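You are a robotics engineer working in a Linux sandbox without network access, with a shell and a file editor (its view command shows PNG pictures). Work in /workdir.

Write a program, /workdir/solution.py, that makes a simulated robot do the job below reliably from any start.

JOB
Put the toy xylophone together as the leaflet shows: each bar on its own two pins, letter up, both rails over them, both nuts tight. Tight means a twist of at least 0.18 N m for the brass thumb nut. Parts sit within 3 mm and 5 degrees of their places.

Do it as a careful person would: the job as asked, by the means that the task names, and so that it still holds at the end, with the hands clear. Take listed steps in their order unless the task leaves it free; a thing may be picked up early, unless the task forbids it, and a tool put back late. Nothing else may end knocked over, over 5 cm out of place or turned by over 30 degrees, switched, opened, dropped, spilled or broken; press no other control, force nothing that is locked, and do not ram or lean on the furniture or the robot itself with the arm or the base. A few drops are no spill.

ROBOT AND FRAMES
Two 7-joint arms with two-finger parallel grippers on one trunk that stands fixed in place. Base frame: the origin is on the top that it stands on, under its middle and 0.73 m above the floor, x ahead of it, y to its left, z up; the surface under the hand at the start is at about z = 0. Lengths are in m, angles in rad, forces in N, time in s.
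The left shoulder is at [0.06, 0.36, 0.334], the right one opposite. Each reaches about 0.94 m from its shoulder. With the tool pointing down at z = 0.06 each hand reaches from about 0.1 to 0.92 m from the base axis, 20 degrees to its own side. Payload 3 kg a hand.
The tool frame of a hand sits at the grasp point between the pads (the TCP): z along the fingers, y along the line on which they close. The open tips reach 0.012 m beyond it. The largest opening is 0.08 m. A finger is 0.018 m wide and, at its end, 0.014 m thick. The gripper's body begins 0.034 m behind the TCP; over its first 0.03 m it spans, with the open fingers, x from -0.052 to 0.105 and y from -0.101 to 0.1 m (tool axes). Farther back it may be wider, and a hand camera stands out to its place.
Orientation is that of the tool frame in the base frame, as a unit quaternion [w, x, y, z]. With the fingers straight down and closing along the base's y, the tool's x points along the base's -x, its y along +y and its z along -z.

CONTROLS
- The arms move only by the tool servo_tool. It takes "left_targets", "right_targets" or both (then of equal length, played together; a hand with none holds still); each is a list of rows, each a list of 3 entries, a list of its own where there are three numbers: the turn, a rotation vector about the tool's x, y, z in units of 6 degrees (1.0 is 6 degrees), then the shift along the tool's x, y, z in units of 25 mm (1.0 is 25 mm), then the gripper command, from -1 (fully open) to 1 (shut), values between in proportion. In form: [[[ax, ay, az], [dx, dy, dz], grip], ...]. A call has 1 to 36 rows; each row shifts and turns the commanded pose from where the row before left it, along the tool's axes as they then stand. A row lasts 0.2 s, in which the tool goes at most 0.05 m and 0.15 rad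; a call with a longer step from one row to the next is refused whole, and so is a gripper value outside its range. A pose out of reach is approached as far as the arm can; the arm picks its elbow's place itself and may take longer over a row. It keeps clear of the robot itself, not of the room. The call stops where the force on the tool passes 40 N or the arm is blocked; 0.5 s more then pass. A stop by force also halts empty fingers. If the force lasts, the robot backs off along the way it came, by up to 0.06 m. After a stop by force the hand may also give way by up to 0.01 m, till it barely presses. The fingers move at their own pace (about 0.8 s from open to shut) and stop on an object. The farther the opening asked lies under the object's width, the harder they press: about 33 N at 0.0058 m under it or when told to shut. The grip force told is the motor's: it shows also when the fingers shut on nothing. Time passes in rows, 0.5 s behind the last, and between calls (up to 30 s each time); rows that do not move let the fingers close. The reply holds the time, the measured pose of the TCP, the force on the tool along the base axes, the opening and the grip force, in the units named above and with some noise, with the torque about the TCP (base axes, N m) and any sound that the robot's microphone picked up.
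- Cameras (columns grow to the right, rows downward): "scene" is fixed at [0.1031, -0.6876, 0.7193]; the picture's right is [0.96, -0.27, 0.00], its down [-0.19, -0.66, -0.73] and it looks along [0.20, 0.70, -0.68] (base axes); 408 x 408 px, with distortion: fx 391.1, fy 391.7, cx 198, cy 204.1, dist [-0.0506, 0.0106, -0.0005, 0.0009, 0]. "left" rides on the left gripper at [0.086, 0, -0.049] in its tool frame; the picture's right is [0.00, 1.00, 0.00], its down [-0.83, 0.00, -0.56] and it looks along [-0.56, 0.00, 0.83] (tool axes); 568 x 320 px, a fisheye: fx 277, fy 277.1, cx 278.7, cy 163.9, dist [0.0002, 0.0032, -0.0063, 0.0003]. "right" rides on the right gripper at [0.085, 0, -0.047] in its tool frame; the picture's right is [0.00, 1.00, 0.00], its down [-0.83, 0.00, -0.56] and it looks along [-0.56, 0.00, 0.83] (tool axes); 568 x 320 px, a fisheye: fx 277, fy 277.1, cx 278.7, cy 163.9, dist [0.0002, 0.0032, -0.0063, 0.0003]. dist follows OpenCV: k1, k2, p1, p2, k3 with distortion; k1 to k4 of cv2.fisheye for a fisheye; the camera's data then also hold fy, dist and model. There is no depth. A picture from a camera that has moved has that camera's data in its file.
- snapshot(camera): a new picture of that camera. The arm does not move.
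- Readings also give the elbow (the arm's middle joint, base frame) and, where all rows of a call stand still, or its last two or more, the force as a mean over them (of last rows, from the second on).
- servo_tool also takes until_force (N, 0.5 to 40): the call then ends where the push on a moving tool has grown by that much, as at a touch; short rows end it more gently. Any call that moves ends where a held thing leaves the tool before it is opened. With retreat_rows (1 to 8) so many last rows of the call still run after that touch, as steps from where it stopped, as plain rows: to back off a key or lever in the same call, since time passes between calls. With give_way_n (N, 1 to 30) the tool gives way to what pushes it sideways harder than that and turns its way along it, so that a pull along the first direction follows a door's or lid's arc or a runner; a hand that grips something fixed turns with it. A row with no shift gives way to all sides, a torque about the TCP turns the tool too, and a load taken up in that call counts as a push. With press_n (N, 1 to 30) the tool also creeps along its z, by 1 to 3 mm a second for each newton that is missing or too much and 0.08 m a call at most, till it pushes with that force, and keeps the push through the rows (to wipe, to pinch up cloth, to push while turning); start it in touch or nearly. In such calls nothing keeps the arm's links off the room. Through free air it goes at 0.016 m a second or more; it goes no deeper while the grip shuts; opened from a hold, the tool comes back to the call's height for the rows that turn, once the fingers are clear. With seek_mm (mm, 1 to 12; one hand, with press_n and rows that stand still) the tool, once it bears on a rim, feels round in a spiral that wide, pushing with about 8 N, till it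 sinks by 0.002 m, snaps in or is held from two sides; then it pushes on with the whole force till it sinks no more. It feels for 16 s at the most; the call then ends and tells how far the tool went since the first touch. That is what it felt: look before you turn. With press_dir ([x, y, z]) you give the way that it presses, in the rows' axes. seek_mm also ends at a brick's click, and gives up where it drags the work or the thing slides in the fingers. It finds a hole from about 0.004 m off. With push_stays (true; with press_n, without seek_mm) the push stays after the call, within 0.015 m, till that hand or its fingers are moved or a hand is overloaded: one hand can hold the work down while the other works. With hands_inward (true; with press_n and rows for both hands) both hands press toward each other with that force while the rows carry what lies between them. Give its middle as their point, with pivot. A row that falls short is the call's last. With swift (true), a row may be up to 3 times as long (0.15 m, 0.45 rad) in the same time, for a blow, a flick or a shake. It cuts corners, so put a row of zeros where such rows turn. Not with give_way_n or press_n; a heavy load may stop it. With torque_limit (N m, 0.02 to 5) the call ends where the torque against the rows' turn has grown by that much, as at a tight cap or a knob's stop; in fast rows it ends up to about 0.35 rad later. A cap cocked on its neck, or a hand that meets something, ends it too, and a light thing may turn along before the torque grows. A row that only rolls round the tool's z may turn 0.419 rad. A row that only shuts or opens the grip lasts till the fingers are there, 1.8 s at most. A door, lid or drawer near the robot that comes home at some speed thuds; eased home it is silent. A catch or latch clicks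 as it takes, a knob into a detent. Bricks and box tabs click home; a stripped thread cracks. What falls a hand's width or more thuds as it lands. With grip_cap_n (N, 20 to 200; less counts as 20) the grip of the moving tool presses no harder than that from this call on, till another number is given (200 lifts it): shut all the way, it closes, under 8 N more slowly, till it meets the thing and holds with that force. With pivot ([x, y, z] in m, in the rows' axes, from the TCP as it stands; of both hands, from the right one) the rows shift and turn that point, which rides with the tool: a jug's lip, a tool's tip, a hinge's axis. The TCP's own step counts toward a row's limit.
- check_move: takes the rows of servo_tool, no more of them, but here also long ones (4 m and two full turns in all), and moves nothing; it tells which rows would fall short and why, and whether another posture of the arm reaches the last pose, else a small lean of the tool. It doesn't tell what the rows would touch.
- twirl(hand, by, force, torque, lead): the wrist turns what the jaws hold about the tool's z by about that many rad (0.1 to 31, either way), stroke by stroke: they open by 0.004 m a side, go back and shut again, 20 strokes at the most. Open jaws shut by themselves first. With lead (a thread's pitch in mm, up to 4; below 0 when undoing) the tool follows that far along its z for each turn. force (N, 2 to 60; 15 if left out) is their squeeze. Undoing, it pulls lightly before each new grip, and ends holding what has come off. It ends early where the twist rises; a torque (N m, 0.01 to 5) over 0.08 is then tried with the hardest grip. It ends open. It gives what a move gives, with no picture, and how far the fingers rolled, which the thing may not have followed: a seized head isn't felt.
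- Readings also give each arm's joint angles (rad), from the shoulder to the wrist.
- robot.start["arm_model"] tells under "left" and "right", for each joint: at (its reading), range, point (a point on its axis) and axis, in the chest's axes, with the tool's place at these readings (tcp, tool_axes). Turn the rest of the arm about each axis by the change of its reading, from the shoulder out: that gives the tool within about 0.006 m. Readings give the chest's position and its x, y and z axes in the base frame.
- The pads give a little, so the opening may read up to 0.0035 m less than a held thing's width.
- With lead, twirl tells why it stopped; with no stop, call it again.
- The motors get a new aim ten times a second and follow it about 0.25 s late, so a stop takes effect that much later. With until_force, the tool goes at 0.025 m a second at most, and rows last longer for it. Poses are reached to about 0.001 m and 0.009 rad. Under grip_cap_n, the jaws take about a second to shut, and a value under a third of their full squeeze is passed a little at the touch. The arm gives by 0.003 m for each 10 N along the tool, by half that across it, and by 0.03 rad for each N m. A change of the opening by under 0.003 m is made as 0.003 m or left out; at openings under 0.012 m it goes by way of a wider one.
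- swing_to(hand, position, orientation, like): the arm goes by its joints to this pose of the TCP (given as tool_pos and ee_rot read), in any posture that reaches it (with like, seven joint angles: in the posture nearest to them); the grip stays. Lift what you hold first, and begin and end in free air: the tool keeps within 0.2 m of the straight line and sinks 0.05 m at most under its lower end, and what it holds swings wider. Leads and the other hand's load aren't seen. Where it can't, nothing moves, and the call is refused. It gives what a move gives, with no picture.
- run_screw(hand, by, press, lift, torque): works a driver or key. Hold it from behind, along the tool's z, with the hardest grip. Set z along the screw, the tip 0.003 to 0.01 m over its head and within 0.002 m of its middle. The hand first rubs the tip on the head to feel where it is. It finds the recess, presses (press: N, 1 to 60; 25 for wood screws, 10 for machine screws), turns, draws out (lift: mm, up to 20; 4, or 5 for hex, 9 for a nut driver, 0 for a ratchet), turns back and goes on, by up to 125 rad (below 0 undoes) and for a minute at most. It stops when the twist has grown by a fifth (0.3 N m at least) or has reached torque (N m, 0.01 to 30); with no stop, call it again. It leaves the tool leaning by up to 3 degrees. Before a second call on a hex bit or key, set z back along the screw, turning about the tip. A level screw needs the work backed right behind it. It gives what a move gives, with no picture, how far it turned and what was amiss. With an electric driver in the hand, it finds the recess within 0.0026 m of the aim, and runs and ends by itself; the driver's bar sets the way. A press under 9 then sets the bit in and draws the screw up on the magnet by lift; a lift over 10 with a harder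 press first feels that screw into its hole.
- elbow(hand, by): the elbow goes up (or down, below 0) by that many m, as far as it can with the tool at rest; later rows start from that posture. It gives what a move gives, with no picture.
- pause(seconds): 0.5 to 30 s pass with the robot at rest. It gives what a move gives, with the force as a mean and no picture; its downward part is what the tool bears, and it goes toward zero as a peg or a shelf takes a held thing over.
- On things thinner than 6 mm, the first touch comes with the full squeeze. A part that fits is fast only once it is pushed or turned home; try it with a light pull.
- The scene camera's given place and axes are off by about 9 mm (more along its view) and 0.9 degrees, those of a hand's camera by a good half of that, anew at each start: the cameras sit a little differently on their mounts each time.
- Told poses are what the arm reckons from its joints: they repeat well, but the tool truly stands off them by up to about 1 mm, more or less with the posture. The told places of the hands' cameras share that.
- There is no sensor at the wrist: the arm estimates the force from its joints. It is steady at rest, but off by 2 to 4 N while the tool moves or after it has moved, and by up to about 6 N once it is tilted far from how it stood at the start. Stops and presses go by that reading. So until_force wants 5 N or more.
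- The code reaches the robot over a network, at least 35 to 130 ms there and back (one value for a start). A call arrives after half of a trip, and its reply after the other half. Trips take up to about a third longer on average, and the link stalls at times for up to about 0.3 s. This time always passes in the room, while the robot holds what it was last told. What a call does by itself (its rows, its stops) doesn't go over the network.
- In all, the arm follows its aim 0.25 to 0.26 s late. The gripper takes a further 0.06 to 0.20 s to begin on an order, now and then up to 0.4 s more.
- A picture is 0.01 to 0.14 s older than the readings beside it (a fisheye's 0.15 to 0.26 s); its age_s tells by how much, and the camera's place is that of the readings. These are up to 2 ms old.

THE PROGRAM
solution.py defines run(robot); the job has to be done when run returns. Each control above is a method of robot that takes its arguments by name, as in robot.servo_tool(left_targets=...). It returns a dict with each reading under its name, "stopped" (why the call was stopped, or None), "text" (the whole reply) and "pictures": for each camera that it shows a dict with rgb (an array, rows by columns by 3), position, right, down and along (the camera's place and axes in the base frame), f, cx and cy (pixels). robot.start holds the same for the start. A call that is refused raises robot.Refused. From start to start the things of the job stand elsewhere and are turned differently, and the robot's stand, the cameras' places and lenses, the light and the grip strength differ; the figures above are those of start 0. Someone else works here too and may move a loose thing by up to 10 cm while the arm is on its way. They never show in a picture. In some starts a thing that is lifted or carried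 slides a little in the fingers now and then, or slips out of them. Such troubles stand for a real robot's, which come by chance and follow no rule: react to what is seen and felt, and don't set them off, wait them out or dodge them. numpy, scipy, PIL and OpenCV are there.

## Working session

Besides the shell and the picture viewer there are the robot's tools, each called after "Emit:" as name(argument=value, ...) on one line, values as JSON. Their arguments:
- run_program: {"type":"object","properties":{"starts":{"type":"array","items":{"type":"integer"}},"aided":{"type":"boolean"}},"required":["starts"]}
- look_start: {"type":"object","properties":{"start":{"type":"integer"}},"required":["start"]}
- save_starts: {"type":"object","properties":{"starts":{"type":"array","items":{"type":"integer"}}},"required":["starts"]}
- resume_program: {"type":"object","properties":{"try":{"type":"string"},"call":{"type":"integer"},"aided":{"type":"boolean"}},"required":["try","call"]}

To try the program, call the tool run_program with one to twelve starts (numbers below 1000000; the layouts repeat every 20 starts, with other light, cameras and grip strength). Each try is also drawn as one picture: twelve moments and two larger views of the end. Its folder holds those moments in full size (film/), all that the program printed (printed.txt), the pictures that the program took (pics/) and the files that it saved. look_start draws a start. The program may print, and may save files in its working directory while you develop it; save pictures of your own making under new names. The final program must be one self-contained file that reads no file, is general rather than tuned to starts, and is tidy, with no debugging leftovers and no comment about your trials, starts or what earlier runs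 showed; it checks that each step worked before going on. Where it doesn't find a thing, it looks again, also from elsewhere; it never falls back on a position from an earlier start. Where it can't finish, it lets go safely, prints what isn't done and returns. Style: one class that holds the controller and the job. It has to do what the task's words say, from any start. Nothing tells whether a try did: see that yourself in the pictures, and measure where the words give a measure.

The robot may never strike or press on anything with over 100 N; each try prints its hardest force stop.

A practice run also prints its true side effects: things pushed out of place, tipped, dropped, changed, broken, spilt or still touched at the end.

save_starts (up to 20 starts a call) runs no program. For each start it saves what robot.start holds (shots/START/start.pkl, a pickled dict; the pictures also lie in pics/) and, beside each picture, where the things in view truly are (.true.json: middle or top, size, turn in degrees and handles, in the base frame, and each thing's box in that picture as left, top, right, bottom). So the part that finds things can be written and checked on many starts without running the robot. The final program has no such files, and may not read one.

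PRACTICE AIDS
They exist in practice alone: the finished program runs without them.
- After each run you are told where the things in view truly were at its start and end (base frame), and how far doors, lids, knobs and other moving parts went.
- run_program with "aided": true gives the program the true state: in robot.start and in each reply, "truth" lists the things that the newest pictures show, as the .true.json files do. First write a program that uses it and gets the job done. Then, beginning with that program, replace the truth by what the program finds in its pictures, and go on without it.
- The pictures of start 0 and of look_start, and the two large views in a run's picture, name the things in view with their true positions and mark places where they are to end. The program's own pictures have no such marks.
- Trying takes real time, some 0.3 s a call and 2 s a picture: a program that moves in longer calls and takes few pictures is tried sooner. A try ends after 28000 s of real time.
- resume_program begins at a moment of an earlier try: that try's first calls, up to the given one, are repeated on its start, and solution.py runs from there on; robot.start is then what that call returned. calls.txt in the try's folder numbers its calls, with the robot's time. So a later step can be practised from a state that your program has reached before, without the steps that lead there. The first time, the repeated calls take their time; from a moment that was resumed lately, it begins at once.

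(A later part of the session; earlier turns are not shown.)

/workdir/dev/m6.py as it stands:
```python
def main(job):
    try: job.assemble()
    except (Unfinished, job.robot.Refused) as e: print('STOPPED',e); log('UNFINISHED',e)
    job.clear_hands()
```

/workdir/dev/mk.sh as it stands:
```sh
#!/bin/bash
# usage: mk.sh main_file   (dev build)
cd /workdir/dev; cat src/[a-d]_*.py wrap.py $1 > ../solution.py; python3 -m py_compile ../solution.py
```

```bash
cd /workdir/dev && cat src/c_job.py
```

```text
    # ------------------------------------------------------------ finding

    def spot(self, subject, view):
        """Searches the view for the subject and takes its rough pose from there; gives the support."""
        best = Record(support=0.0, pose=subject.pose)
        for guess in self.search(subject, view):
            subject.pose = guess.pose
            if subject.kind == "nut":
                support = 2 * guess.score
            else:
                support = self.fit(subject, [view], (8, 8, 10, 1, 1, 3), (8, 6, 4, 3, 2))
            if support > best.support:
                best = Record(support=support, pose=subject.pose)
            if support > 0.75:
                break
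        subject.pose = best.pose
        return best.support

    def hand_for(self, place):
        """The hand that is to go there, with the other one out of its way."""
        busy = [hand for hand in SIDES if self.load[hand]]
        hand = busy[0] if busy else "left" if place[1] > 0 else "right"
        self.park(self.other(hand))
        return hand

    def measure(self, part):
        """Finds from three sides how a part lies, in whatever attitude; False if it isn't about there."""
        spot, views = np.array([*part.pose[:2, 3], 0.025]), []
        hand, height = self.hand_for(spot), 0.14 + 0.7 * part.solids[0].half[0]
        for yaw in (90, 0, -90, 180):
            view = len(views) < 3 and self.look(hand, spot, height, (yaw - 25, yaw + 25), lean=0)
            views += [view] if view else []
        cloud = self.hull(part, views)
        if len(cloud) < 50:
            return False
        best = Record(support=0.0, pose=part.pose)
        for guess in attitudes(part, cloud):
            part.pose = guess
            support = self.fit(part, views, (6, 6, 6, 20, 20, 3), (12, 9, 7, 5, 4, 3, 2))
            if support > best.support:
                best = Record(support=support, pose=part.pose)
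        part.pose = best.pose
        if part.kind == "bar":
            self.read_letter(part, views)
        return best.support > (0.65 if part.kind == "nut" else 0.5)

    def locate(self, subject):
        """Looks for the subject where it was last seen and then all over the table."""
        spots = [np.array([x, y, 0.02]) for x, y in LOOKOUTS]
        if subject.pose is not None:
            last = np.array([*subject.pose[:2, 3], 0.02])
            spots = [last] + sorted(spots, key=lambda spot: np.linalg.norm(spot - last))
        for yaws, spot in product(((0, 180), (90, -90)), spots):
            view = self.look(self.hand_for(spot), spot, 0.32, yaws)
            support = self.spot(subject, view) if view else 0
            if support > 0.55 if subject is self.frame else support > 0.2 and self.measure(subject):
                return
        raise Unfinished(f"the {subject.name} is nowhere to be seen")

    def refind(self, part):
        if not self.measure(part):
            self.locate(part)

    def calibrate(self, hand):
        """Finds how the hand's camera sits on its mount, from views of the frame from all round."""
        self.park(self.other(hand))
        for _ in range(3):
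            views, frame = [], level(self.frame.pose, 0)
            for yaw, along, lean in ((0, 0.05, 25), (90, -0.05, 8), (180, 0.05, 8), (-90, -0.05, 25)):
                spot = carry(frame, np.array([along, 0, 0.03]))
                views.append(self.look(hand, spot, 0.19, (yaw - 15, yaw + 15), lean * DEG))
            views, self.frame.pose, self.mount[hand] = [view for view in views if view], frame, np.eye(4)
            if len(views) > 2 and self.fit(self.frame, views, (8, 8, 0.1, 0.03, 0.03, 3),
                                           (18, 15, 12, 10, 7, 5, 4, 3, 3), calibrate=True) > 0.6:
                return
            self.mount[hand] = np.eye(4)
            self.locate(self.frame)
        raise Unfinished(f"the {hand} camera's pictures don't agree with the frame")

    def survey(self, parts):
        """Looks over both sides of the table for the parts; those of one name go one to a side."""
        for side in (1, -1):
            spot = np.array([0.35, side * 0.3, 0.02])
            view, names = self.look(self.hand_for(spot), spot, 0.36, (0, 180)), set()
            for part in parts:
                if view and part.pose is None and part.name not in names:
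                    if self.spot(part, view) > 0.6:
                        names.add(part.name)
                    else:
                        part.pose = None

    def find_leaflet(self):
        spot = np.array([0.44, 0.02, 0.0])
        view = self.look(self.hand_for(spot), spot, 0.33, (0,))
        guesses = self.search(self.leaflet, view) if view else []
        self.leaflet.pose = next((guess.pose for guess in guesses if guess.pose[0, 3] > 0.4), None)

    def follow_frame(self, view):
        """Measures the frame in the view; False if it isn't about where it was."""
        before = self.frame.pose = level(self.frame.pose, 0)
        if self.fit(self.frame, [view], (3, 3, 1, 0.3, 0.3, 1), (12, 8, 5, 3, 3)) > 0.5:
            return True
        self.frame.pose = before
        return False

    def follow(self, part, view, slack=(5, 5, 3, 2, 2, 3)):
        """Measures a part in the view; False if it isn't about where it was."""
        before = part.pose
        if self.fit(part, [view], slack, (16, 12, 8, 5, 3, 3)) > 0.5:
            return True
        part.pose = before
        return False

    def follow_load(self, hand, view):
        """Measures how the hand holds its load."""
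        part = self.load[hand]
        part.pose = view.tool @ part.in_hand
        if not self.follow(part, view, (5, 1.5, 2, 1, 4, 1)):
            return False
        part.in_hand = inverse(view.tool) @ part.pose
        return True

    # ------------------------------------------------------------ taking and setting down

    def obstruction(self, tool, opening, part):
        """How many points of the hand would meet the table or the toy on the way down to this pose."""
        tips, body = (carry(tool, points) for points in hand_points(opening))
        entries = ray_entries(tool[:3, 3] + 20 * Z, np.vstack([tips, body - 4 * MM * Z]), self.others(part))
        return np.sum(entries.min(0) < 1) + np.sum(tips[:, 2] < 1 * MM) + np.sum(body[:, 2] < 12 * MM)

    def grips(self, part):
        """Ways to take the part as it lies, best first: the tool's pose in its axes and its width there."""
        up, half, tilt = part.pose[2, :3], part.solids[0].half, tilt_of(part.pose)
        if part.kind != "nut":
            quarters = int(np.round(np.arctan2(-up[1], up[2]) / (np.pi / 2)))
            across, high = half[[2, 1]] if quarters % 2 else half[[1, 2]]
            side = pose(turn=X * quarters * np.pi / 2) @ pose([0.022 * (part.kind == "rail"), 0, high - half[2]])
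            ways = [(side @ top_grip(part, along), 2 * across, abs(along) / 0.02)
                    for along in np.linspace(-0.85, 0.85, 13) * half[0]]
        else:
            high_side, head = np.arctan2(up[1], up[0]), pose(3 * MM * Z)
            if abs(up[2]) > 0.96:
                slants = [(side, np.pi * (up[2] < 0), 0) for side in np.arange(0, 180, 45) * DEG]
            else:
                slants = [(high_side + aside, tilt - lean, abs(aside))
                          for lean, aside in product(np.arange(-10, 41, 5) * DEG, np.arange(-24, 25, 12) * DEG)]
            ways = [(pose(turn=Z * side) @ head @ pose(turn=Y * slant) @ inverse(head) @ top_grip(part),
                     2 * half[0], abs(slant) + 0.5 * aside) for side, slant, aside in slants]
            if abs(up[2]) < 0.2:
                by_its_ends = pose(turn=Z * high_side) @ pose(turn=Y * np.pi / 2) @ pose(turn=Z * np.pi / 2)
                ways.append((by_its_ends @ inverse(head) @ top_grip(part), 18 * MM, 2.5))
        grips = [Record(pose=grip @ turn, width=width, dislike=dislike)
                 for grip, width, dislike in ways for turn in (AS_IT_IS, HALF_TURN)]
        release = raised(self.frame.pose @ part.seat, part.drop)
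        for grip in grips:
            grip.dislike += 0.5 * self.obstruction(part.pose @ grip.pose, grip.width + 12 * MM, part)
            if part.kind == "bar" and up[2] > 0.7:
                grip.dislike += 0.3 * self.obstruction(release @ grip.pose, grip.width + 7 * MM, part)
            grip.dislike += self.chance.uniform(0, 0.4 * part.setbacks)
        return sorted(grips, key=lambda grip: grip.dislike)

    def pick(self, part):
        """Takes a part from above by its sides; gives the hand that holds it, or None."""
        hand, grips = self.hand_for(part.pose[:3, 3]), self.grips(part)
        for count in (8 if part.kind == "nut" else 2, len(grips)):
            depth = HOVER - (part.pose @ grips[0].pose)[2, 3]
            index = self.travel(hand, [raised(part.pose @ grip.pose, depth) for grip in grips[:count]], depth,
                                [grip.dislike for grip in grips])
            if index is not None:
                break
        else:
            raise Unfinished(f"the {part.name} is out of reach")
        self.set_jaws(hand, grips[index].width + 14 * MM)
        for gap in (0.035, 0.0):
            view = self.snap(hand)
            if not self.follow(part, view):
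                self.rise(hand)
                return None
            if tilt_of(part.pose) < (8 if part.kind == "nut" else 4) * DEG:
                part.pose = pose(part.pose[:3, 3], Z * yaw_of(part.pose))
            goal = part.pose @ grips[index].pose
            self.slide(hand, raised(goal, gap), **({"step": 0.012} if gap else GENTLY))
            if np.linalg.norm(self.tool(hand)[:3, 3] - raised(goal, gap)[:3, 3]) > 3 * MM:
                self.rise(hand)
                return None
        if part.kind == "bar" and abs(part.pose[2, 2]) > 0.7:
            self.read_letter(part, [view])
        self.load[hand], part.in_hand, part.width = part, inverse(goal) @ part.pose, grips[index].width
        self.set_jaws(hand, 0)
        if self.holds(hand):
            self.rise(hand)
        if self.holds(hand):
            return hand
        self.let_go(hand)
        return None

    def let_go(self, hand):
        part, self.load[hand] = self.load[hand], None
        part.pose = self.tool(hand) @ part.in_hand
        self.set_jaws(hand, part.width + 7 * MM)
        self.rise(hand)

    def clearings(self, hand, part):
        """Level poses on the barest patches of the mat near the frame with room for the part, best first."""
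        room = [solid("box", "mat", [0, 0, 0], [2 * part.solids[0].half[0] / MM + 30, 70, 0])]
        spot = np.array([0.33, SIDES[hand] * 0.06, 0.0])
        view, found = self.look(hand, spot, 0.3, (0, 180)), []
        points, shown = self.map_of(thing("mat", "mat", room, {"mat"}, 0), view or self.snap(hand))
        for yaw in np.arange(0, 180, 30) * DEG:
            bare = cv2.filter2D(shown, -1, footprint(room, yaw).clip(0), borderType=cv2.BORDER_CONSTANT)
            bare = ndimage.gaussian_filter(bare, 6) + bare - 0.5 * np.linalg.norm(points - spot, axis=-1)
            for _ in range(3):
                at = np.unravel_index(bare.argmax(), bare.shape)
                found.append(Record(score=bare[at], pose=pose(points[at], Z * yaw)))
                bare[np.linalg.norm(points - points[at], axis=-1) < 0.05] = -1
        return [place.pose for place in sorted(found, key=lambda place: -place.score)]

    def set_down(self, hand):
        """Sets the load on a bare patch of the mat, as near to upright as the hand can turn it there."""
        part, ways = self.load[hand], []
        lean = np.cross(part.in_hand[:3, 2], -Z)
        lean = unit(lean) * np.arccos(np.clip(-part.in_hand[2, 2], -1, 1))
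        for (rank, place), turn, share in product(enumerate(self.clearings(hand, part)), (AS_IT_IS, HALF_TURN),
                                                  np.linspace(1, 0, int(np.linalg.norm(lean) / (3 * DEG)) + 1)):
            lying = turn @ DOWNWARD @ pose(turn=share * lean) @ pose(turn=turn_of(part.in_hand))
            goal = raised(place @ lying, -lowest_point(placed(part.solids[:2], lying))) @ inverse(part.in_hand)
            blocked = self.obstruction(goal, part.width + 8 * MM, part)
            ways.append(Record(goal=goal, dislike=0.03 * rank + 3 * (1 - share) * np.linalg.norm(lean) + blocked))
        ways = sorted(ways, key=lambda way: way.dislike)[:8]
        depth = HOVER - ways[0].goal[2, 3]
        index = self.travel(hand, [raised(way.goal, depth) for way in ways], depth, [way.dislike for way in ways])
        if index is not None and self.slide(hand, raised(ways[index].goal, 0.015), step=0.012):
            self.slide(hand, raised(ways[index].goal, -1 * MM), step=0.002, until_force=6)
        elif self.holds(hand):
            self.slide(hand, raised(self.tool(hand), TIP - self.tool(hand)[2, 3]), **GENTLY)
        self.let_go(hand)

    def turn_over(self, giver):
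        """Passes the upside-down load to the other hand, which takes it by its top; gives the holder."""
        part, taker = self.load[giver], self.other(giver)
        offer = pose([0.34, 0, 0.2], X * SIDES[giver] * np.pi / 2) @ pose(turn=Z * SIDES[giver] * np.pi / 2)
        if self.travel(giver, [offer]) is None or not self.follow_load(giver, self.snap(giver)):
            return giver
        if part.kind == "nut":
            quarter = yaw_of(inverse(part.in_hand)) + np.pi / 2
            grips = [pose(turn=Z * quarter) @ top_grip(part)]
        else:
            held_at = inverse(part.in_hand)[0, 3]
            grips = [top_grip(part, held_at - np.copysign(0.026, held_at))]
        goals = [part.pose @ grips[0] @ turn for turn in (AS_IT_IS, HALF_TURN)]
        self.set_jaws(taker, part.width + 14 * MM)
        back = pose(-0.14 * Z)
        index = self.travel(taker, [goal @ back for goal in goals])
        if index is None or not self.holds(giver):
            return giver
        goal = goals[index]
        if self.slide(taker, goal @ pose(-0.03 * Z)) and self.slide(taker, goal, **GENTLY):
            self.set_jaws(taker, 0)
            if -5 * MM < self.now[taker + "_opening"] - part.width < 3 * MM:
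                self.load[giver], self.load[taker], part.in_hand = None, part, inverse(goal) @ part.pose
                giver, taker = taker, giver
        self.set_jaws(taker, part.width + 14 * MM)
        self.slide(taker, self.tool(taker) @ back)
        self.park(taker)
        return giver
```

```bash
cd /workdir/dev && cat src/d_job.py src/e_run.py; cat wrap.py; cat v.sh
```

```text
    # ------------------------------------------------------------ putting together

    @staticmethod
    def held_squarely(part):
        """Whether the part can go on its pins as it is held."""
        askew = tilt_of(DOWNWARD @ part.in_hand)
        return askew < (4 if part.kind == "nut" else 12) * DEG and abs(part.in_hand[0, 3]) < 0.055

    def line_up(self, hand, part):
        """Brings the load just over its pins; gives the tool's pose that would seat it, or None."""
        turns = {"bar": (0,), "rail": (0, 180), "nut": range(0, 360, 60)}[part.kind]
        seats = [part.seat @ pose(turn=Z * turn * DEG) for turn in turns]
        goals = [level(self.frame.pose, 0) @ seat @ inverse(part.in_hand) for seat in seats]
        depth = HOVER - goals[0][2, 3]
        index = self.travel(hand, [raised(goal, depth) for goal in goals], depth)
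        if index is None:
            return None
        for gap in (15 * MM, 6 * MM, 2.5 * MM):
            view = self.snap(hand)
            if not self.holds(hand) or not self.follow_load(hand, view):
                return None
            if not self.follow_frame(view):
                self.locate(self.frame)
                return None
            goal = self.frame.pose @ seats[index] @ inverse(part.in_hand)
            if not self.slide(hand, raised(goal, part.entry + gap), step=0.008):
                return None
        return goal

    def thread_on(self, hand, part, seated):
        """Lowers the load over its pins, and feels for a nut's stud; True if it has gone on."""
        self.slide(hand, raised(seated, part.drop), step=0.002, until_force=7)
        low_enough = seated[2, 3] + part.drop + 3 * MM
        if part.kind == "nut" and self.tool(hand)[2, 3] > low_enough and self.holds(hand):
            self.call("servo_tool", **{hand + "_targets": [[[0, 0, 0], [0, 0, 0], 1.0]] * 5}, press_n=8, seek_mm=3)
        return self.tool(hand)[2, 3] < low_enough

    def place(self, hand, part):
        """Leaves the load on its pins; False if it is lost on the way or has to be set down instead."""
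        for _ in range(4):
            seated = self.line_up(hand, part)
            gone_on = seated is not None and self.thread_on(hand, part, seated)
            if gone_on or not self.holds(hand):
                self.let_go(hand)
                return gone_on
        self.set_down(hand)
        return False

    def is_seated(self, part, above=0.0):
        """Whether the part was last seen in its place on the frame, or up to so much above it."""
        off = inverse(self.frame.pose @ part.seat) @ part.pose
        askew = tilt_of(off) / 2 if part.kind == "nut" else min(angle_of(off), angle_of(off @ HALF_TURN))
        return np.abs(off[:3, 3] - Z * np.clip(off[2, 3], 0, above)).max() < 2.5 * MM and askew < 4 * DEG

    def check_seat(self, part, view):
        """Finds where a part is that should be on its pins in this view."""
        if not self.follow_frame(view):
            self.locate(self.frame)
        last, part.pose = part.pose, self.frame.pose @ part.seat
        if not (self.follow(part, view) and self.is_seated(part, part.drop * part.loose)):
            part.pose = last
            self.refind(part)

    def grip_nut(self, hand, nut, angle):
        """Takes a fresh, centred grip on a nut on its stud, with room to turn it by the angle."""
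        self.set_jaws(hand, nut.width + 12 * MM)
        lacking = angle + 0.9 - self.room_to_roll(hand)
        if lacking > 0:
            self.roll(hand, -lacking, 0.4)
        if not self.follow_frame(self.snap(hand)):
            return False
        stud = (self.frame.pose @ nut.seat)[:3, 3]
        if not self.slide(hand, pose(stud, Z * (yaw_of(self.tool(hand)) + np.pi)) @ top_grip(nut), **GENTLY):
            return False
        self.set_jaws(hand, 0)
        return abs(self.now[hand + "_opening"] - nut.width) < 2 * MM

    def tighten(self, nut):
        """Screws a nut down its stud. It counts as tight once three strokes running end on their twist.

        The hand bears down on the nut as it turns, so that the frame can't turn along.
        """
        seat, firm = level(self.frame.pose, 0) @ nut.seat, 0
        hand, depth = self.hand_for(seat[:3, 3]), HOVER - (seat @ top_grip(nut))[2, 3]
        goals = [raised(seat @ pose(turn=Z * turn * DEG) @ top_grip(nut), depth) for turn in (0, 90, 180, 270)]
        if self.travel(hand, goals, depth) is None:
            raise Unfinished(f"the {nut.name} is out of reach on its stud")
        for _ in range(20):
            angle, twist = MAKE_FAST if firm else RUN_DOWN
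            if firm == 3 or not self.grip_nut(hand, nut, angle):
                break
            self.roll(hand, angle, 0.1, press_n=8, torque_limit=twist)
            firm = firm + 1 if "torque" in (self.now["stopped"] or "") else 0
        nut.loose, nut.pose = firm < 3, self.frame.pose @ nut.seat
        self.set_jaws(hand, nut.width + 12 * MM)
        self.rise(hand)
        self.check_seat(nut, self.snap(hand))

    def mark(self, part, done):
        """Parts that are done count as pieces of the frame."""
        part.done, bare = done, make_frame()
        if done:
            part.on_frame = level(inverse(self.frame.pose) @ part.pose, part.seat[2, 3])
        self.frame.solids, self.frame.looks = bare.solids, bare.looks
        for piece in (piece for piece in self.parts if piece.done):
            self.frame.solids += placed([s for s in piece.solids if s.kind != "mouth"], piece.on_frame, trust=0.25)
            self.frame.looks |= piece.looks

    def put_on(self, part):
        """Brings a part to its place, however it lies, and makes it fast if it is a nut."""
        if part.pose is None:
            self.locate(part)
        elif part.loose:
            self.refind(part)
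        for _ in range(14):
            if self.is_seated(part) and not part.loose:
                self.mark(part, True)
                return
            if part.kind == "nut" and self.is_seated(part, part.drop):
                self.tighten(part)
                continue
            hand, part.loose = self.pick(part), part.kind == "nut"
            if hand is None:
                part.setbacks += 1
            elif not self.held_squarely(part):
                self.set_down(self.turn_over(hand) if part.in_hand[2, 2] > 0.96 else hand)
            elif self.place(hand, part):
                self.check_seat(part, self.snap(hand))
                continue
            self.refind(part)
        raise Unfinished(f"the {part.name} can't be brought to its place")

    def inspect(self, parts):
        """Looks the frame over and puts back any of these parts that has left its place."""
        view = None
        for part in parts:
            middle = carry(self.frame.pose, 0.04 * Z)
            view = view or self.look(self.hand_for(middle), middle, 0.17, np.arange(90, 360, 180)
                                     + yaw_of(self.frame.pose) / DEG)
            if view is None:
                raise Unfinished("the frame is out of the hands' sight")
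            self.mark(part, False)
            part.pose = self.frame.pose @ part.on_frame
            self.check_seat(part, view)
            view = view if self.is_seated(part) else None
            self.put_on(part)

    def assemble(self):
        self.locate(self.frame)
        for hand in SIDES:
            self.calibrate(hand)
        self.find_leaflet()
        for parts in (self.bars, self.rails, self.nuts):
            self.survey(parts)
            for part in parts:
                self.put_on(part)
            self.inspect(parts)

    def clear_hands(self):
        for hand in SIDES:
            if self.load[hand]:
                self.set_down(hand)
        for hand in SIDES:
            self.set_jaws(hand, 0.04)
            self.park(hand)


def run(robot):
    job = Xylophone(robot)
    try:
        job.assemble()
        print("The xylophone is put together.")
    except (Unfinished, robot.Refused) as trouble:
        print(f"Stopped: {trouble}. Not done: {', '.join(part.name for part in job.parts if not part.done)}.")
    job.clear_hands()


# ---- dev harness
import pickle as _pk, functools as _ft, traceback as _tb, time as _tm
np.set_printoptions(precision=1,suppress=True,linewidth=220)
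_out=None
def log(*a):
    global _out
    if _out is None: _out=open('out.txt','w')
    print(*a,file=_out,flush=True)
def _p(T): return None if T is None else f'{T[:3,3]*1000} r{turn_of(T)/DEG}'
class _Tap:
    def __init__(s,r): s._r=r
    def __getattr__(s,k): return getattr(s._r,k)
    def snapshot(s,**a):
        r=s._r.snapshot(**a)
        t=r.get('truth'); t=t.get('things',t) if isinstance(t,dict) else t
        s.truth=t
        if t: log('      TRUTH',[(x['name'].split()[-1],x['centre'],x['tilt'],x['yaw']) for x in t if 'nut' in x['name'] or 'frame' in x['name']])
        return r
class Dev(Xylophone):
    def __init__(s,robot):
        super().__init__(_Tap(robot)); s.views=[]; s.fits=[]; s.n=0; s.depth=0; s.truth={}
    def call(s,control,**a):
        s.n+=1
        try: ok=super().call(control,**a)
        except Exception as e: control=='swing_to' or log('  '*s.depth,'REFUSED',control,str(e)[:200]); raise
        if not ok: log('  '*s.depth,'STOP',control,s.now['stopped'][:110])
        for k in list(s.now):
            if not k.startswith(('left_','right_','chest','pictures','text','arm_model','truth','time','head pan','left joints','right joints','stops so far')) and k!='stopped' and k.startswith('stopped in'): s.now.pop(k)
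            elif not k.startswith(('left_','right_','chest','pictures','text','arm_model','truth','time','head pan','left joints','right joints','stops so far')) and k!='stopped': log('  '*s.depth,'NOTE',k,s.now.pop(k))
        return ok
    def snap(s,hand,aim=None):
        v=super().snap(hand,aim); s.n+=1; v.id=len(s.views); v.n=s.n; v.opening=s.now[hand+'_opening']; v.q=s.posture(hand); s.views.append(v); return v
    def fit(s,subject,views,slack,reaches,calibrate=False):
        before=subject.pose; part=s.load[views[0].hand]
        rec=dict(name=subject.name,before=before,views=[v.id for v in views],slack=slack,reaches=reaches,mount=dict(s.mount),frame=s.frame.pose,solids=list(s.frame.solids),load=part and (part.name,part.in_hand))
        a=super().fit(subject,views,slack,reaches,calibrate); rec.update(after=subject.pose,support=a); s.fits.append(rec)
        if calibrate or a>0.55 or reaches[0]>8: log('  '*s.depth,f'fit#{len(s.fits)-1} v{views[0].id}',subject.name,f'{a:.2f}',_p(subject.pose),'d',_p(inverse(before)@subject.pose), ('mount '+_p(s.mount[views[0].hand])) if calibrate else '')
        return a
    def slide(s,hand,goal,step=0.02,**feel):
        ok=super().slide(hand,goal,step,**feel); t=s.tool(hand)
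        log('  '*s.depth,'slide',ok,goal[:3,3]*1000,'err',(t[:3,3]-goal[:3,3])*1000,np.round(turn_of(t@inverse(goal))/DEG,2).tolist(),'F',s.now[hand+'_wrist_force'],'op',s.now[hand+'_opening'],'q',s.posture(hand))
        return ok
    def travel(s,hand,goals,depth=0.0,dislike=None):
        n=s.n; t=_tm.process_time(); i=super().travel(hand,goals,depth,dislike)
        log('  '*s.depth,'travel',hand,i,s.tool(hand)[:3,3]*1000,'q',s.posture(hand),'risk',s.risk(hand,s.posture(hand)[None])[0],'calls',s.n-n,f'cpu {_tm.process_time()-t:.1f}')
        return i
    def swing(s,hand,q,splits=2):
        q0=s.posture(hand); path=np.linspace(q0,q,21); T,P,A=forward(s.arms[hand],path); tl=np.degrees(np.arccos(np.clip(-T[:,2,2],-1,1))); line=np.linspace(T[0,:3,3],T[-1,:3,3],21)
        ok=super().swing(hand,q,splits); err=np.abs(s.posture(hand)-q).max()
        if not ok or err>0.25 or getattr(s,'verbose',0):
            if splits==2: log('  '*s.depth,'swing',int(ok),f'tilt {tl[0]:.0f} {tl.max():.0f} {tl[-1]:.0f} rot {np.linalg.norm(turn_of(inverse(T[0])@T[-1]))/DEG:.0f} z {T[0,2,3]:.2f} {T[:,2,3].min():.2f} {T[-1,2,3]:.2f} dev {np.linalg.norm(T[:,:3,3]-line,axis=1).max():.2f}',q0,q-q0,T[-1,:3,3]*1000,f'err {err:.2f}')
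        return ok
    def roll(s,hand,angle,step,**feel):
        y=yaw_of(s.tool(hand)); ok=super().roll(hand,angle,step,**feel)
        if feel: log('  '*s.depth,'ROLL',angle,feel,f'went {((y-yaw_of(s.tool(hand)))/DEG+20)%360-20:.0f}',s.tool(hand)[:3,3]*1000,'F',s.now[hand+'_wrist_force'],'grip',s.now[hand+'_grasp_force'],'q',s.posture(hand))
        return ok
    def save(s):
        _pk.dump(dict(views=s.views,fits=s.fits,start=s.robot.start,mount=s.mount),open('log.pkl','wb'))
def _traced(name):
    f=getattr(Xylophone,name)
    def g(s,*a,**k):
        log('  '*s.depth+f'>{name}',*[getattr(x,'name',x if isinstance(x,str) else '') for x in a],f't={s.now["time"]} n={s.n}'); s.depth+=1
        try: r=f(s,*a,**k)
        finally: s.depth-=1
        if r is None or isinstance(r,(bool,str,np.bool_)): log('  '*s.depth+f'<{name}',r)
        return r
    setattr(Dev,name,g)
for _n in 'locate calibrate survey pick place line_up check_seat put_on measure set_down tighten turn_over inspect'.split():
    if hasattr(Xylophone,_n): _traced(_n)
def run(robot):
    job=resumed(robot,RESUME) if 'RESUME' in globals() else Dev(robot)
    try: main(job)
    except Exception: log(_tb.format_exc()); print(_tb.format_exc()[-150:])
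    finally: job.save()
    print('done:',[p.name.split()[0] for p in job.bars+job.rails+job.nuts if p.done],'t',job.now['time'],'calls',job.n,'pics',len(job.views),'cpu',round(_tm.process_time()))
import glob as _glob
def resumed(robot,run):
    D=_pk.load(open(_glob.glob(f'/workdir/runs/{run}*/log.pkl')[0],'rb'))
    st={**D['start'],**{k:v for k,v in robot.start.items() if k!='pictures'}}
    class W:
        start=D['start']; Refused=robot.Refused
        def __getattr__(s,k): return getattr(robot,k)
    job=Dev(W()); job.now=st; job.mount=D['mount']; job.D=D
    return job
#!/bin/bash
# usage: v.sh run_dir pattern [n]
awk -v p="$2" '$0~p{f=1} f' /workdir/runs/$1/out.txt | grep -v "NOTE head\|joints allow" | cut -c1-${4:-230} | head -${3:-100}
```

```bash
cd /workdir/dev && ./mk.sh m6.py && echo ok
```

```text
ok
```

Emit:
run_program(starts=[5,8,15,11], aided=true)

```text
start 5: the program ran to its end; ended at 1456 s after 1103 calls; force stops 1, the hardest at 40 N; side effects: none; picture: runs/020_start5/film.png
truly, at the start (base frame, m): xylophone frame middle [0.296, 0.012, 0.035], turned -94.0 degrees; blue tone bar middle [0.292, 0.225, 0.021], turned -90.0 degrees; red tone bar middle [0.292, 0.275, 0.021], turned -90.0 degrees; pink tone bar middle [0.292, 0.325, 0.021], turned -90.0 degrees; yellow tone bar middle [0.292, 0.375, 0.021], turned -90.0 degrees; keeper rail middle [0.35, 0.425, 0.021], turned 0.0 degrees; green tone bar middle [0.293, -0.204, 0.021], turned -90.0 degrees; purple tone bar middle [0.293, -0.254, 0.021], turned -90.0 degrees; orange tone bar middle [0.293, -0.304, 0.021], turned -90.0 degrees; teal tone bar middle [0.293, -0.354, 0.021], turned -90.0 degrees; keeper rail middle [0.35, -0.404, 0.021],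 turned 0.0 degrees; brass thumb nut middle [0.5, 0.326, 0.011], turned 80.0 degrees; brass thumb nut middle [0.409, -0.346, 0.017], turned -140.0 degrees; xylophone leaflet middle [0.602, 0.01, 0.133], turned -90.0 degrees; pale parts board middle [0.345, -0.304, 0.01], turned -90.0 degrees; window handle middle [0.779, 0.107, 0.644], turned to 0.0 degrees (shut 0.0, open 90.0)
truly, at the end (base frame, m): xylophone frame middle [0.332, 0.023, 0.035], turned -90.0 degrees; blue tone bar middle [0.332, -0.03, 0.036], turned -90.0 degrees; red tone bar middle [0.331, 0.143, 0.036], turned -90.0 degrees; pink tone bar middle [0.332, -0.096, 0.036], turned -90.0 degrees; yellow tone bar middle [0.332, 0.077, 0.036], turned -90.0 degrees; keeper rail middle [0.298, 0.024, 0.052], turned -86.0 degrees; green tone bar middle [0.332, 0.044, 0.036], turned -90.0 degrees; purple tone bar middle [0.333, -0.064, 0.036], turned -90.0 degrees; orange tone bar middle [0.332, 0.11, 0.036], turned -90.0 degrees; teal tone bar middle [0.333, 0.003, 0.036], turned -90.0 degrees; keeper rail middle [0.367, 0.024, 0.052], turned 87.0 degrees; brass thumb nut middle [0.297, 0.023, 0.066], turned -119.0 degrees; brass thumb nut middle [0.367, 0.023, 0.066], turned -151.0 degrees; buggy wing middle [0.45, 0.6, 0.043], turned -90.0 degrees; dark parts board middle [0.345, 0.325, 0.01], turned -90.0 degrees; pale parts board middle [0.345, -0.304, 0.01], turned -90.0 degrees
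truly, parts that move: window handle turns from 0 (shut) to 90 (open) degrees: 0 at the start, 0 to 0 on the way, 0 at the end
done: ['red', 'orange', 'yellow', 'green', 'teal', 'blue', 'purple', 'pink', 'keeper', 'keeper', 'thumb', 'thumb'] t 1455.9 calls 1103 pics 186 cpu 125

start 8: the program ran to its end; ended at 377 s after 261 calls; force stops 0; side effects: none; picture: runs/020_start8/film.png
truly, at the start (base frame, m): xylophone frame middle [0.275, 0.002, 0.035], turned -93.0 degrees; blue tone bar middle [0.292, 0.225, 0.021], turned -90.0 degrees; red tone bar middle [0.292, 0.275, 0.021], turned -90.0 degrees; pink tone bar middle [0.292, 0.325, 0.021], turned -90.0 degrees; yellow tone bar middle [0.292, 0.375, 0.021], turned -90.0 degrees; keeper rail middle [0.35, 0.425, 0.021], turned 0.0 degrees; green tone bar middle [0.293, -0.222, 0.021], turned -91.0 degrees; purple tone bar middle [0.291, -0.272, 0.021], turned -91.0 degrees; orange tone bar middle [0.29, -0.322, 0.021], turned -91.0 degrees; teal tone bar middle [0.289, -0.372, 0.021], turned -91.0 degrees; keeper rail middle [0.345, -0.423, 0.021], turned -1.0 degrees; brass thumb nut middle [0.479, 0.311, 0.017], turned -45.0 degrees; brass thumb nut middle [0.504, -0.244, 0.011], turned 160.0 degrees; xylophone leaflet middle [0.604, 0.001, 0.133], turned -90.0 degrees; pale parts board middle [0.343, -0.323, 0.01], turned -91.0 degrees
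truly, at the end (base frame, m): xylophone frame middle [0.275, 0.002, 0.035], turned -93.0 degrees; blue tone bar middle [0.292, 0.225, 0.021], turned -90.0 degrees; red tone bar middle [0.282, 0.121, 0.036], turned -93.0 degrees; pink tone bar middle [0.292, 0.325, 0.021], turned -90.0 degrees; yellow tone bar middle [0.292, 0.373, 0.021], turned -90.0 degrees; keeper rail middle [0.35, 0.425, 0.021], turned 0.0 degrees; green tone bar middle [0.293, -0.222, 0.021], turned -91.0 degrees; purple tone bar middle [0.291, -0.272, 0.021], turned -91.0 degrees; orange tone bar middle [0.28, 0.088, 0.036], turned -93.0 degrees; teal tone bar middle [0.289, -0.372, 0.021], turned -91.0 degrees; keeper rail middle [0.345, -0.423, 0.021], turned -1.0 degrees; brass thumb nut middle [0.479, 0.311, 0.017], turned -45.0 degrees; brass thumb nut middle [0.504, -0.244, 0.011], turned 160.0 degrees; buggy wing middle [0.45, 0.6, 0.043], turned -90.0 degrees; dark parts board middle [0.345, 0.325, 0.01], turned -90.0 degrees; pale parts board middle [0.343, -0.323, 0.01], turned -91.0 degrees
STOPPED the yellow bar is nowhere to be seen
done: ['red', 'orange'] t 376.8 calls 261 pics 52 cpu 73

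start 15: the program ran to its end; ended at 1560 s after 1133 calls; force stops 0; side effects: none; picture: runs/020_start15/film.png
truly, at the start (base frame, m): xylophone frame middle [0.325, 0.026, 0.035], turned 8.0 degrees; blue tone bar middle [0.293, 0.225, 0.021], turned -90.0 degrees; red tone bar middle [0.292, 0.275, 0.021], turned -90.0 degrees; pink tone bar middle [0.292, 0.325, 0.021], turned -90.0 degrees; yellow tone bar middle [0.292, 0.375, 0.021], turned -90.0 degrees; keeper rail middle [0.35, 0.425, 0.021], turned 0.0 degrees; green tone bar middle [0.282, -0.204, 0.021], turned -89.0 degrees; purple tone bar middle [0.283, -0.254, 0.021], turned -89.0 degrees; orange tone bar middle [0.284, -0.304, 0.021], turned -89.0 degrees; teal tone bar middle [0.284, -0.354, 0.021], turned -89.0 degrees; keeper rail middle [0.342, -0.403, 0.021], turned 1.0 degrees; brass thumb nut middle [0.474, 0.182, 0.013], turned -4.0 degrees; brass thumb nut middle [0.405, -0.188, 0.017], turned -100.0 degrees; xylophone leaflet middle [0.611, 0.034, 0.133], turned -89.0 degrees; pale parts board middle [0.336, -0.303, 0.01], turned -89.0 degrees
truly, at the end (base frame, m): xylophone frame middle [0.321, 0.033, 0.035], turned 13.0 degrees; blue tone bar middle [0.373, 0.045, 0.036], turned 13.0 degrees; red tone bar middle [0.205, 0.005, 0.036], turned 13.0 degrees; pink tone bar middle [0.437, 0.061, 0.036], turned 13.0 degrees; yellow tone bar middle [0.269, 0.02, 0.036], turned 13.0 degrees; keeper rail middle [0.328, -0.001, 0.052], turned -163.0 degrees; green tone bar middle [0.301, 0.029, 0.036], turned 13.0 degrees; purple tone bar middle [0.405, 0.053, 0.036], turned 13.0 degrees; orange tone bar middle [0.236, 0.013, 0.036], turned 13.0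 degrees; teal tone bar middle [0.34, 0.037, 0.036], turned 13.0 degrees; keeper rail middle [0.313, 0.067, 0.052], turned 10.0 degrees; brass thumb nut middle [0.329, -0.001, 0.066], turned -30.0 degrees; brass thumb nut middle [0.313, 0.067, 0.066], turned -112.0 degrees; buggy wing middle [0.45, 0.6, 0.043], turned -90.0 degrees; dark parts board middle [0.345, 0.325, 0.01], turned -90.0 degrees; pale parts board middle [0.336, -0.303, 0.01], turned -89.0 degrees
done: ['red', 'orange', 'yellow', 'green', 'teal', 'blue', 'purple', 'pink', 'keeper', 'keeper', 'thumb', 'thumb'] t 1559.7 calls 1133 pics 184 cpu 158

start 11: the program ran to its end; ended at 1277 s after 867 calls; force stops 0; side effects: none; picture: runs/020_start11/film.png
truly, at the start (base frame, m): xylophone frame middle [0.224, -0.041, 0.035], turned 180.0 degrees; blue tone bar middle [0.293, 0.225, 0.021], turned -90.0 degrees; red tone bar middle [0.293, 0.275, 0.021], turned -90.0 degrees; pink tone bar middle [0.293, 0.325, 0.021], turned -90.0 degrees; yellow tone bar middle [0.293, 0.375, 0.021], turned -90.0 degrees; keeper rail middle [0.35, 0.425, 0.021], turned 0.0 degrees; green tone bar middle [0.287, -0.19, 0.021], turned -93.0 degrees; purple tone bar middle [0.285, -0.239, 0.021], turned -93.0 degrees; orange tone bar middle [0.282, -0.289, 0.021], turned -93.0 degrees; teal tone bar middle [0.279, -0.339, 0.021], turned -93.0 degrees; keeper rail middle [0.334, -0.392, 0.021], turned -3.0 degrees; brass thumb nut middle [0.468, 0.261, 0.017], turned -152.0 degrees; brass thumb nut middle [0.423, -0.195, 0.017], turned 121.0 degrees; xylophone leaflet middle [0.608, 0.008, 0.133], turned -91.0 degrees; pale parts board middle [0.334, -0.292, 0.01], turned -93.0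 degrees; window sash middle [0.852, -0.043, 0.685], turned to 0.0 degrees (shut 0.0, open 80.0)
truly, at the end (base frame, m): xylophone frame middle [0.238, -0.039, 0.035], turned -179.0 degrees; blue tone bar middle [0.185, -0.04, 0.036], turned -179.0 degrees; red tone bar middle [0.358, -0.037, 0.036], turned -179.0 degrees; pink tone bar middle [0.119, -0.041, 0.036], turned -179.0 degrees; yellow tone bar middle [0.292, -0.038, 0.036], turned -179.0 degrees; keeper rail middle [0.238, -0.004, 0.052], turned 4.0 degrees; green tone bar middle [0.259, -0.039, 0.036], turned -179.0 degrees; purple tone bar middle [0.152, -0.041, 0.036], turned -179.0 degrees; orange tone bar middle [0.325, -0.038, 0.036], turned -179.0 degrees; teal tone bar middle [0.218, -0.039, 0.036], turned -179.0 degrees; keeper rail middle [0.239, -0.074, 0.052], turned 177.0 degrees; brass thumb nut middle [0.238, -0.005, 0.066], turned 5.0 degrees; brass thumb nut middle [0.239, -0.074, 0.066], turned 129.0 degrees; buggy wing middle [0.45, 0.6, 0.043], turned -90.0 degrees; dark parts board middle [0.345, 0.325, 0.01], turned -90.0 degrees; buggy aerial middle [0.45, 0.655, 0.058], turned -90.0 degrees
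truly, parts that move: window sash turns from 0 (shut) to 80 (open) degrees: 0 at the start, 0 to 0 on the way, 0 at the end
done: ['red', 'orange', 'yellow', 'green', 'teal', 'blue', 'purple', 'pink', 'keeper', 'keeper', 'thumb', 'thumb'] t 1277.1 calls 867 pics 137 cpu 97
```

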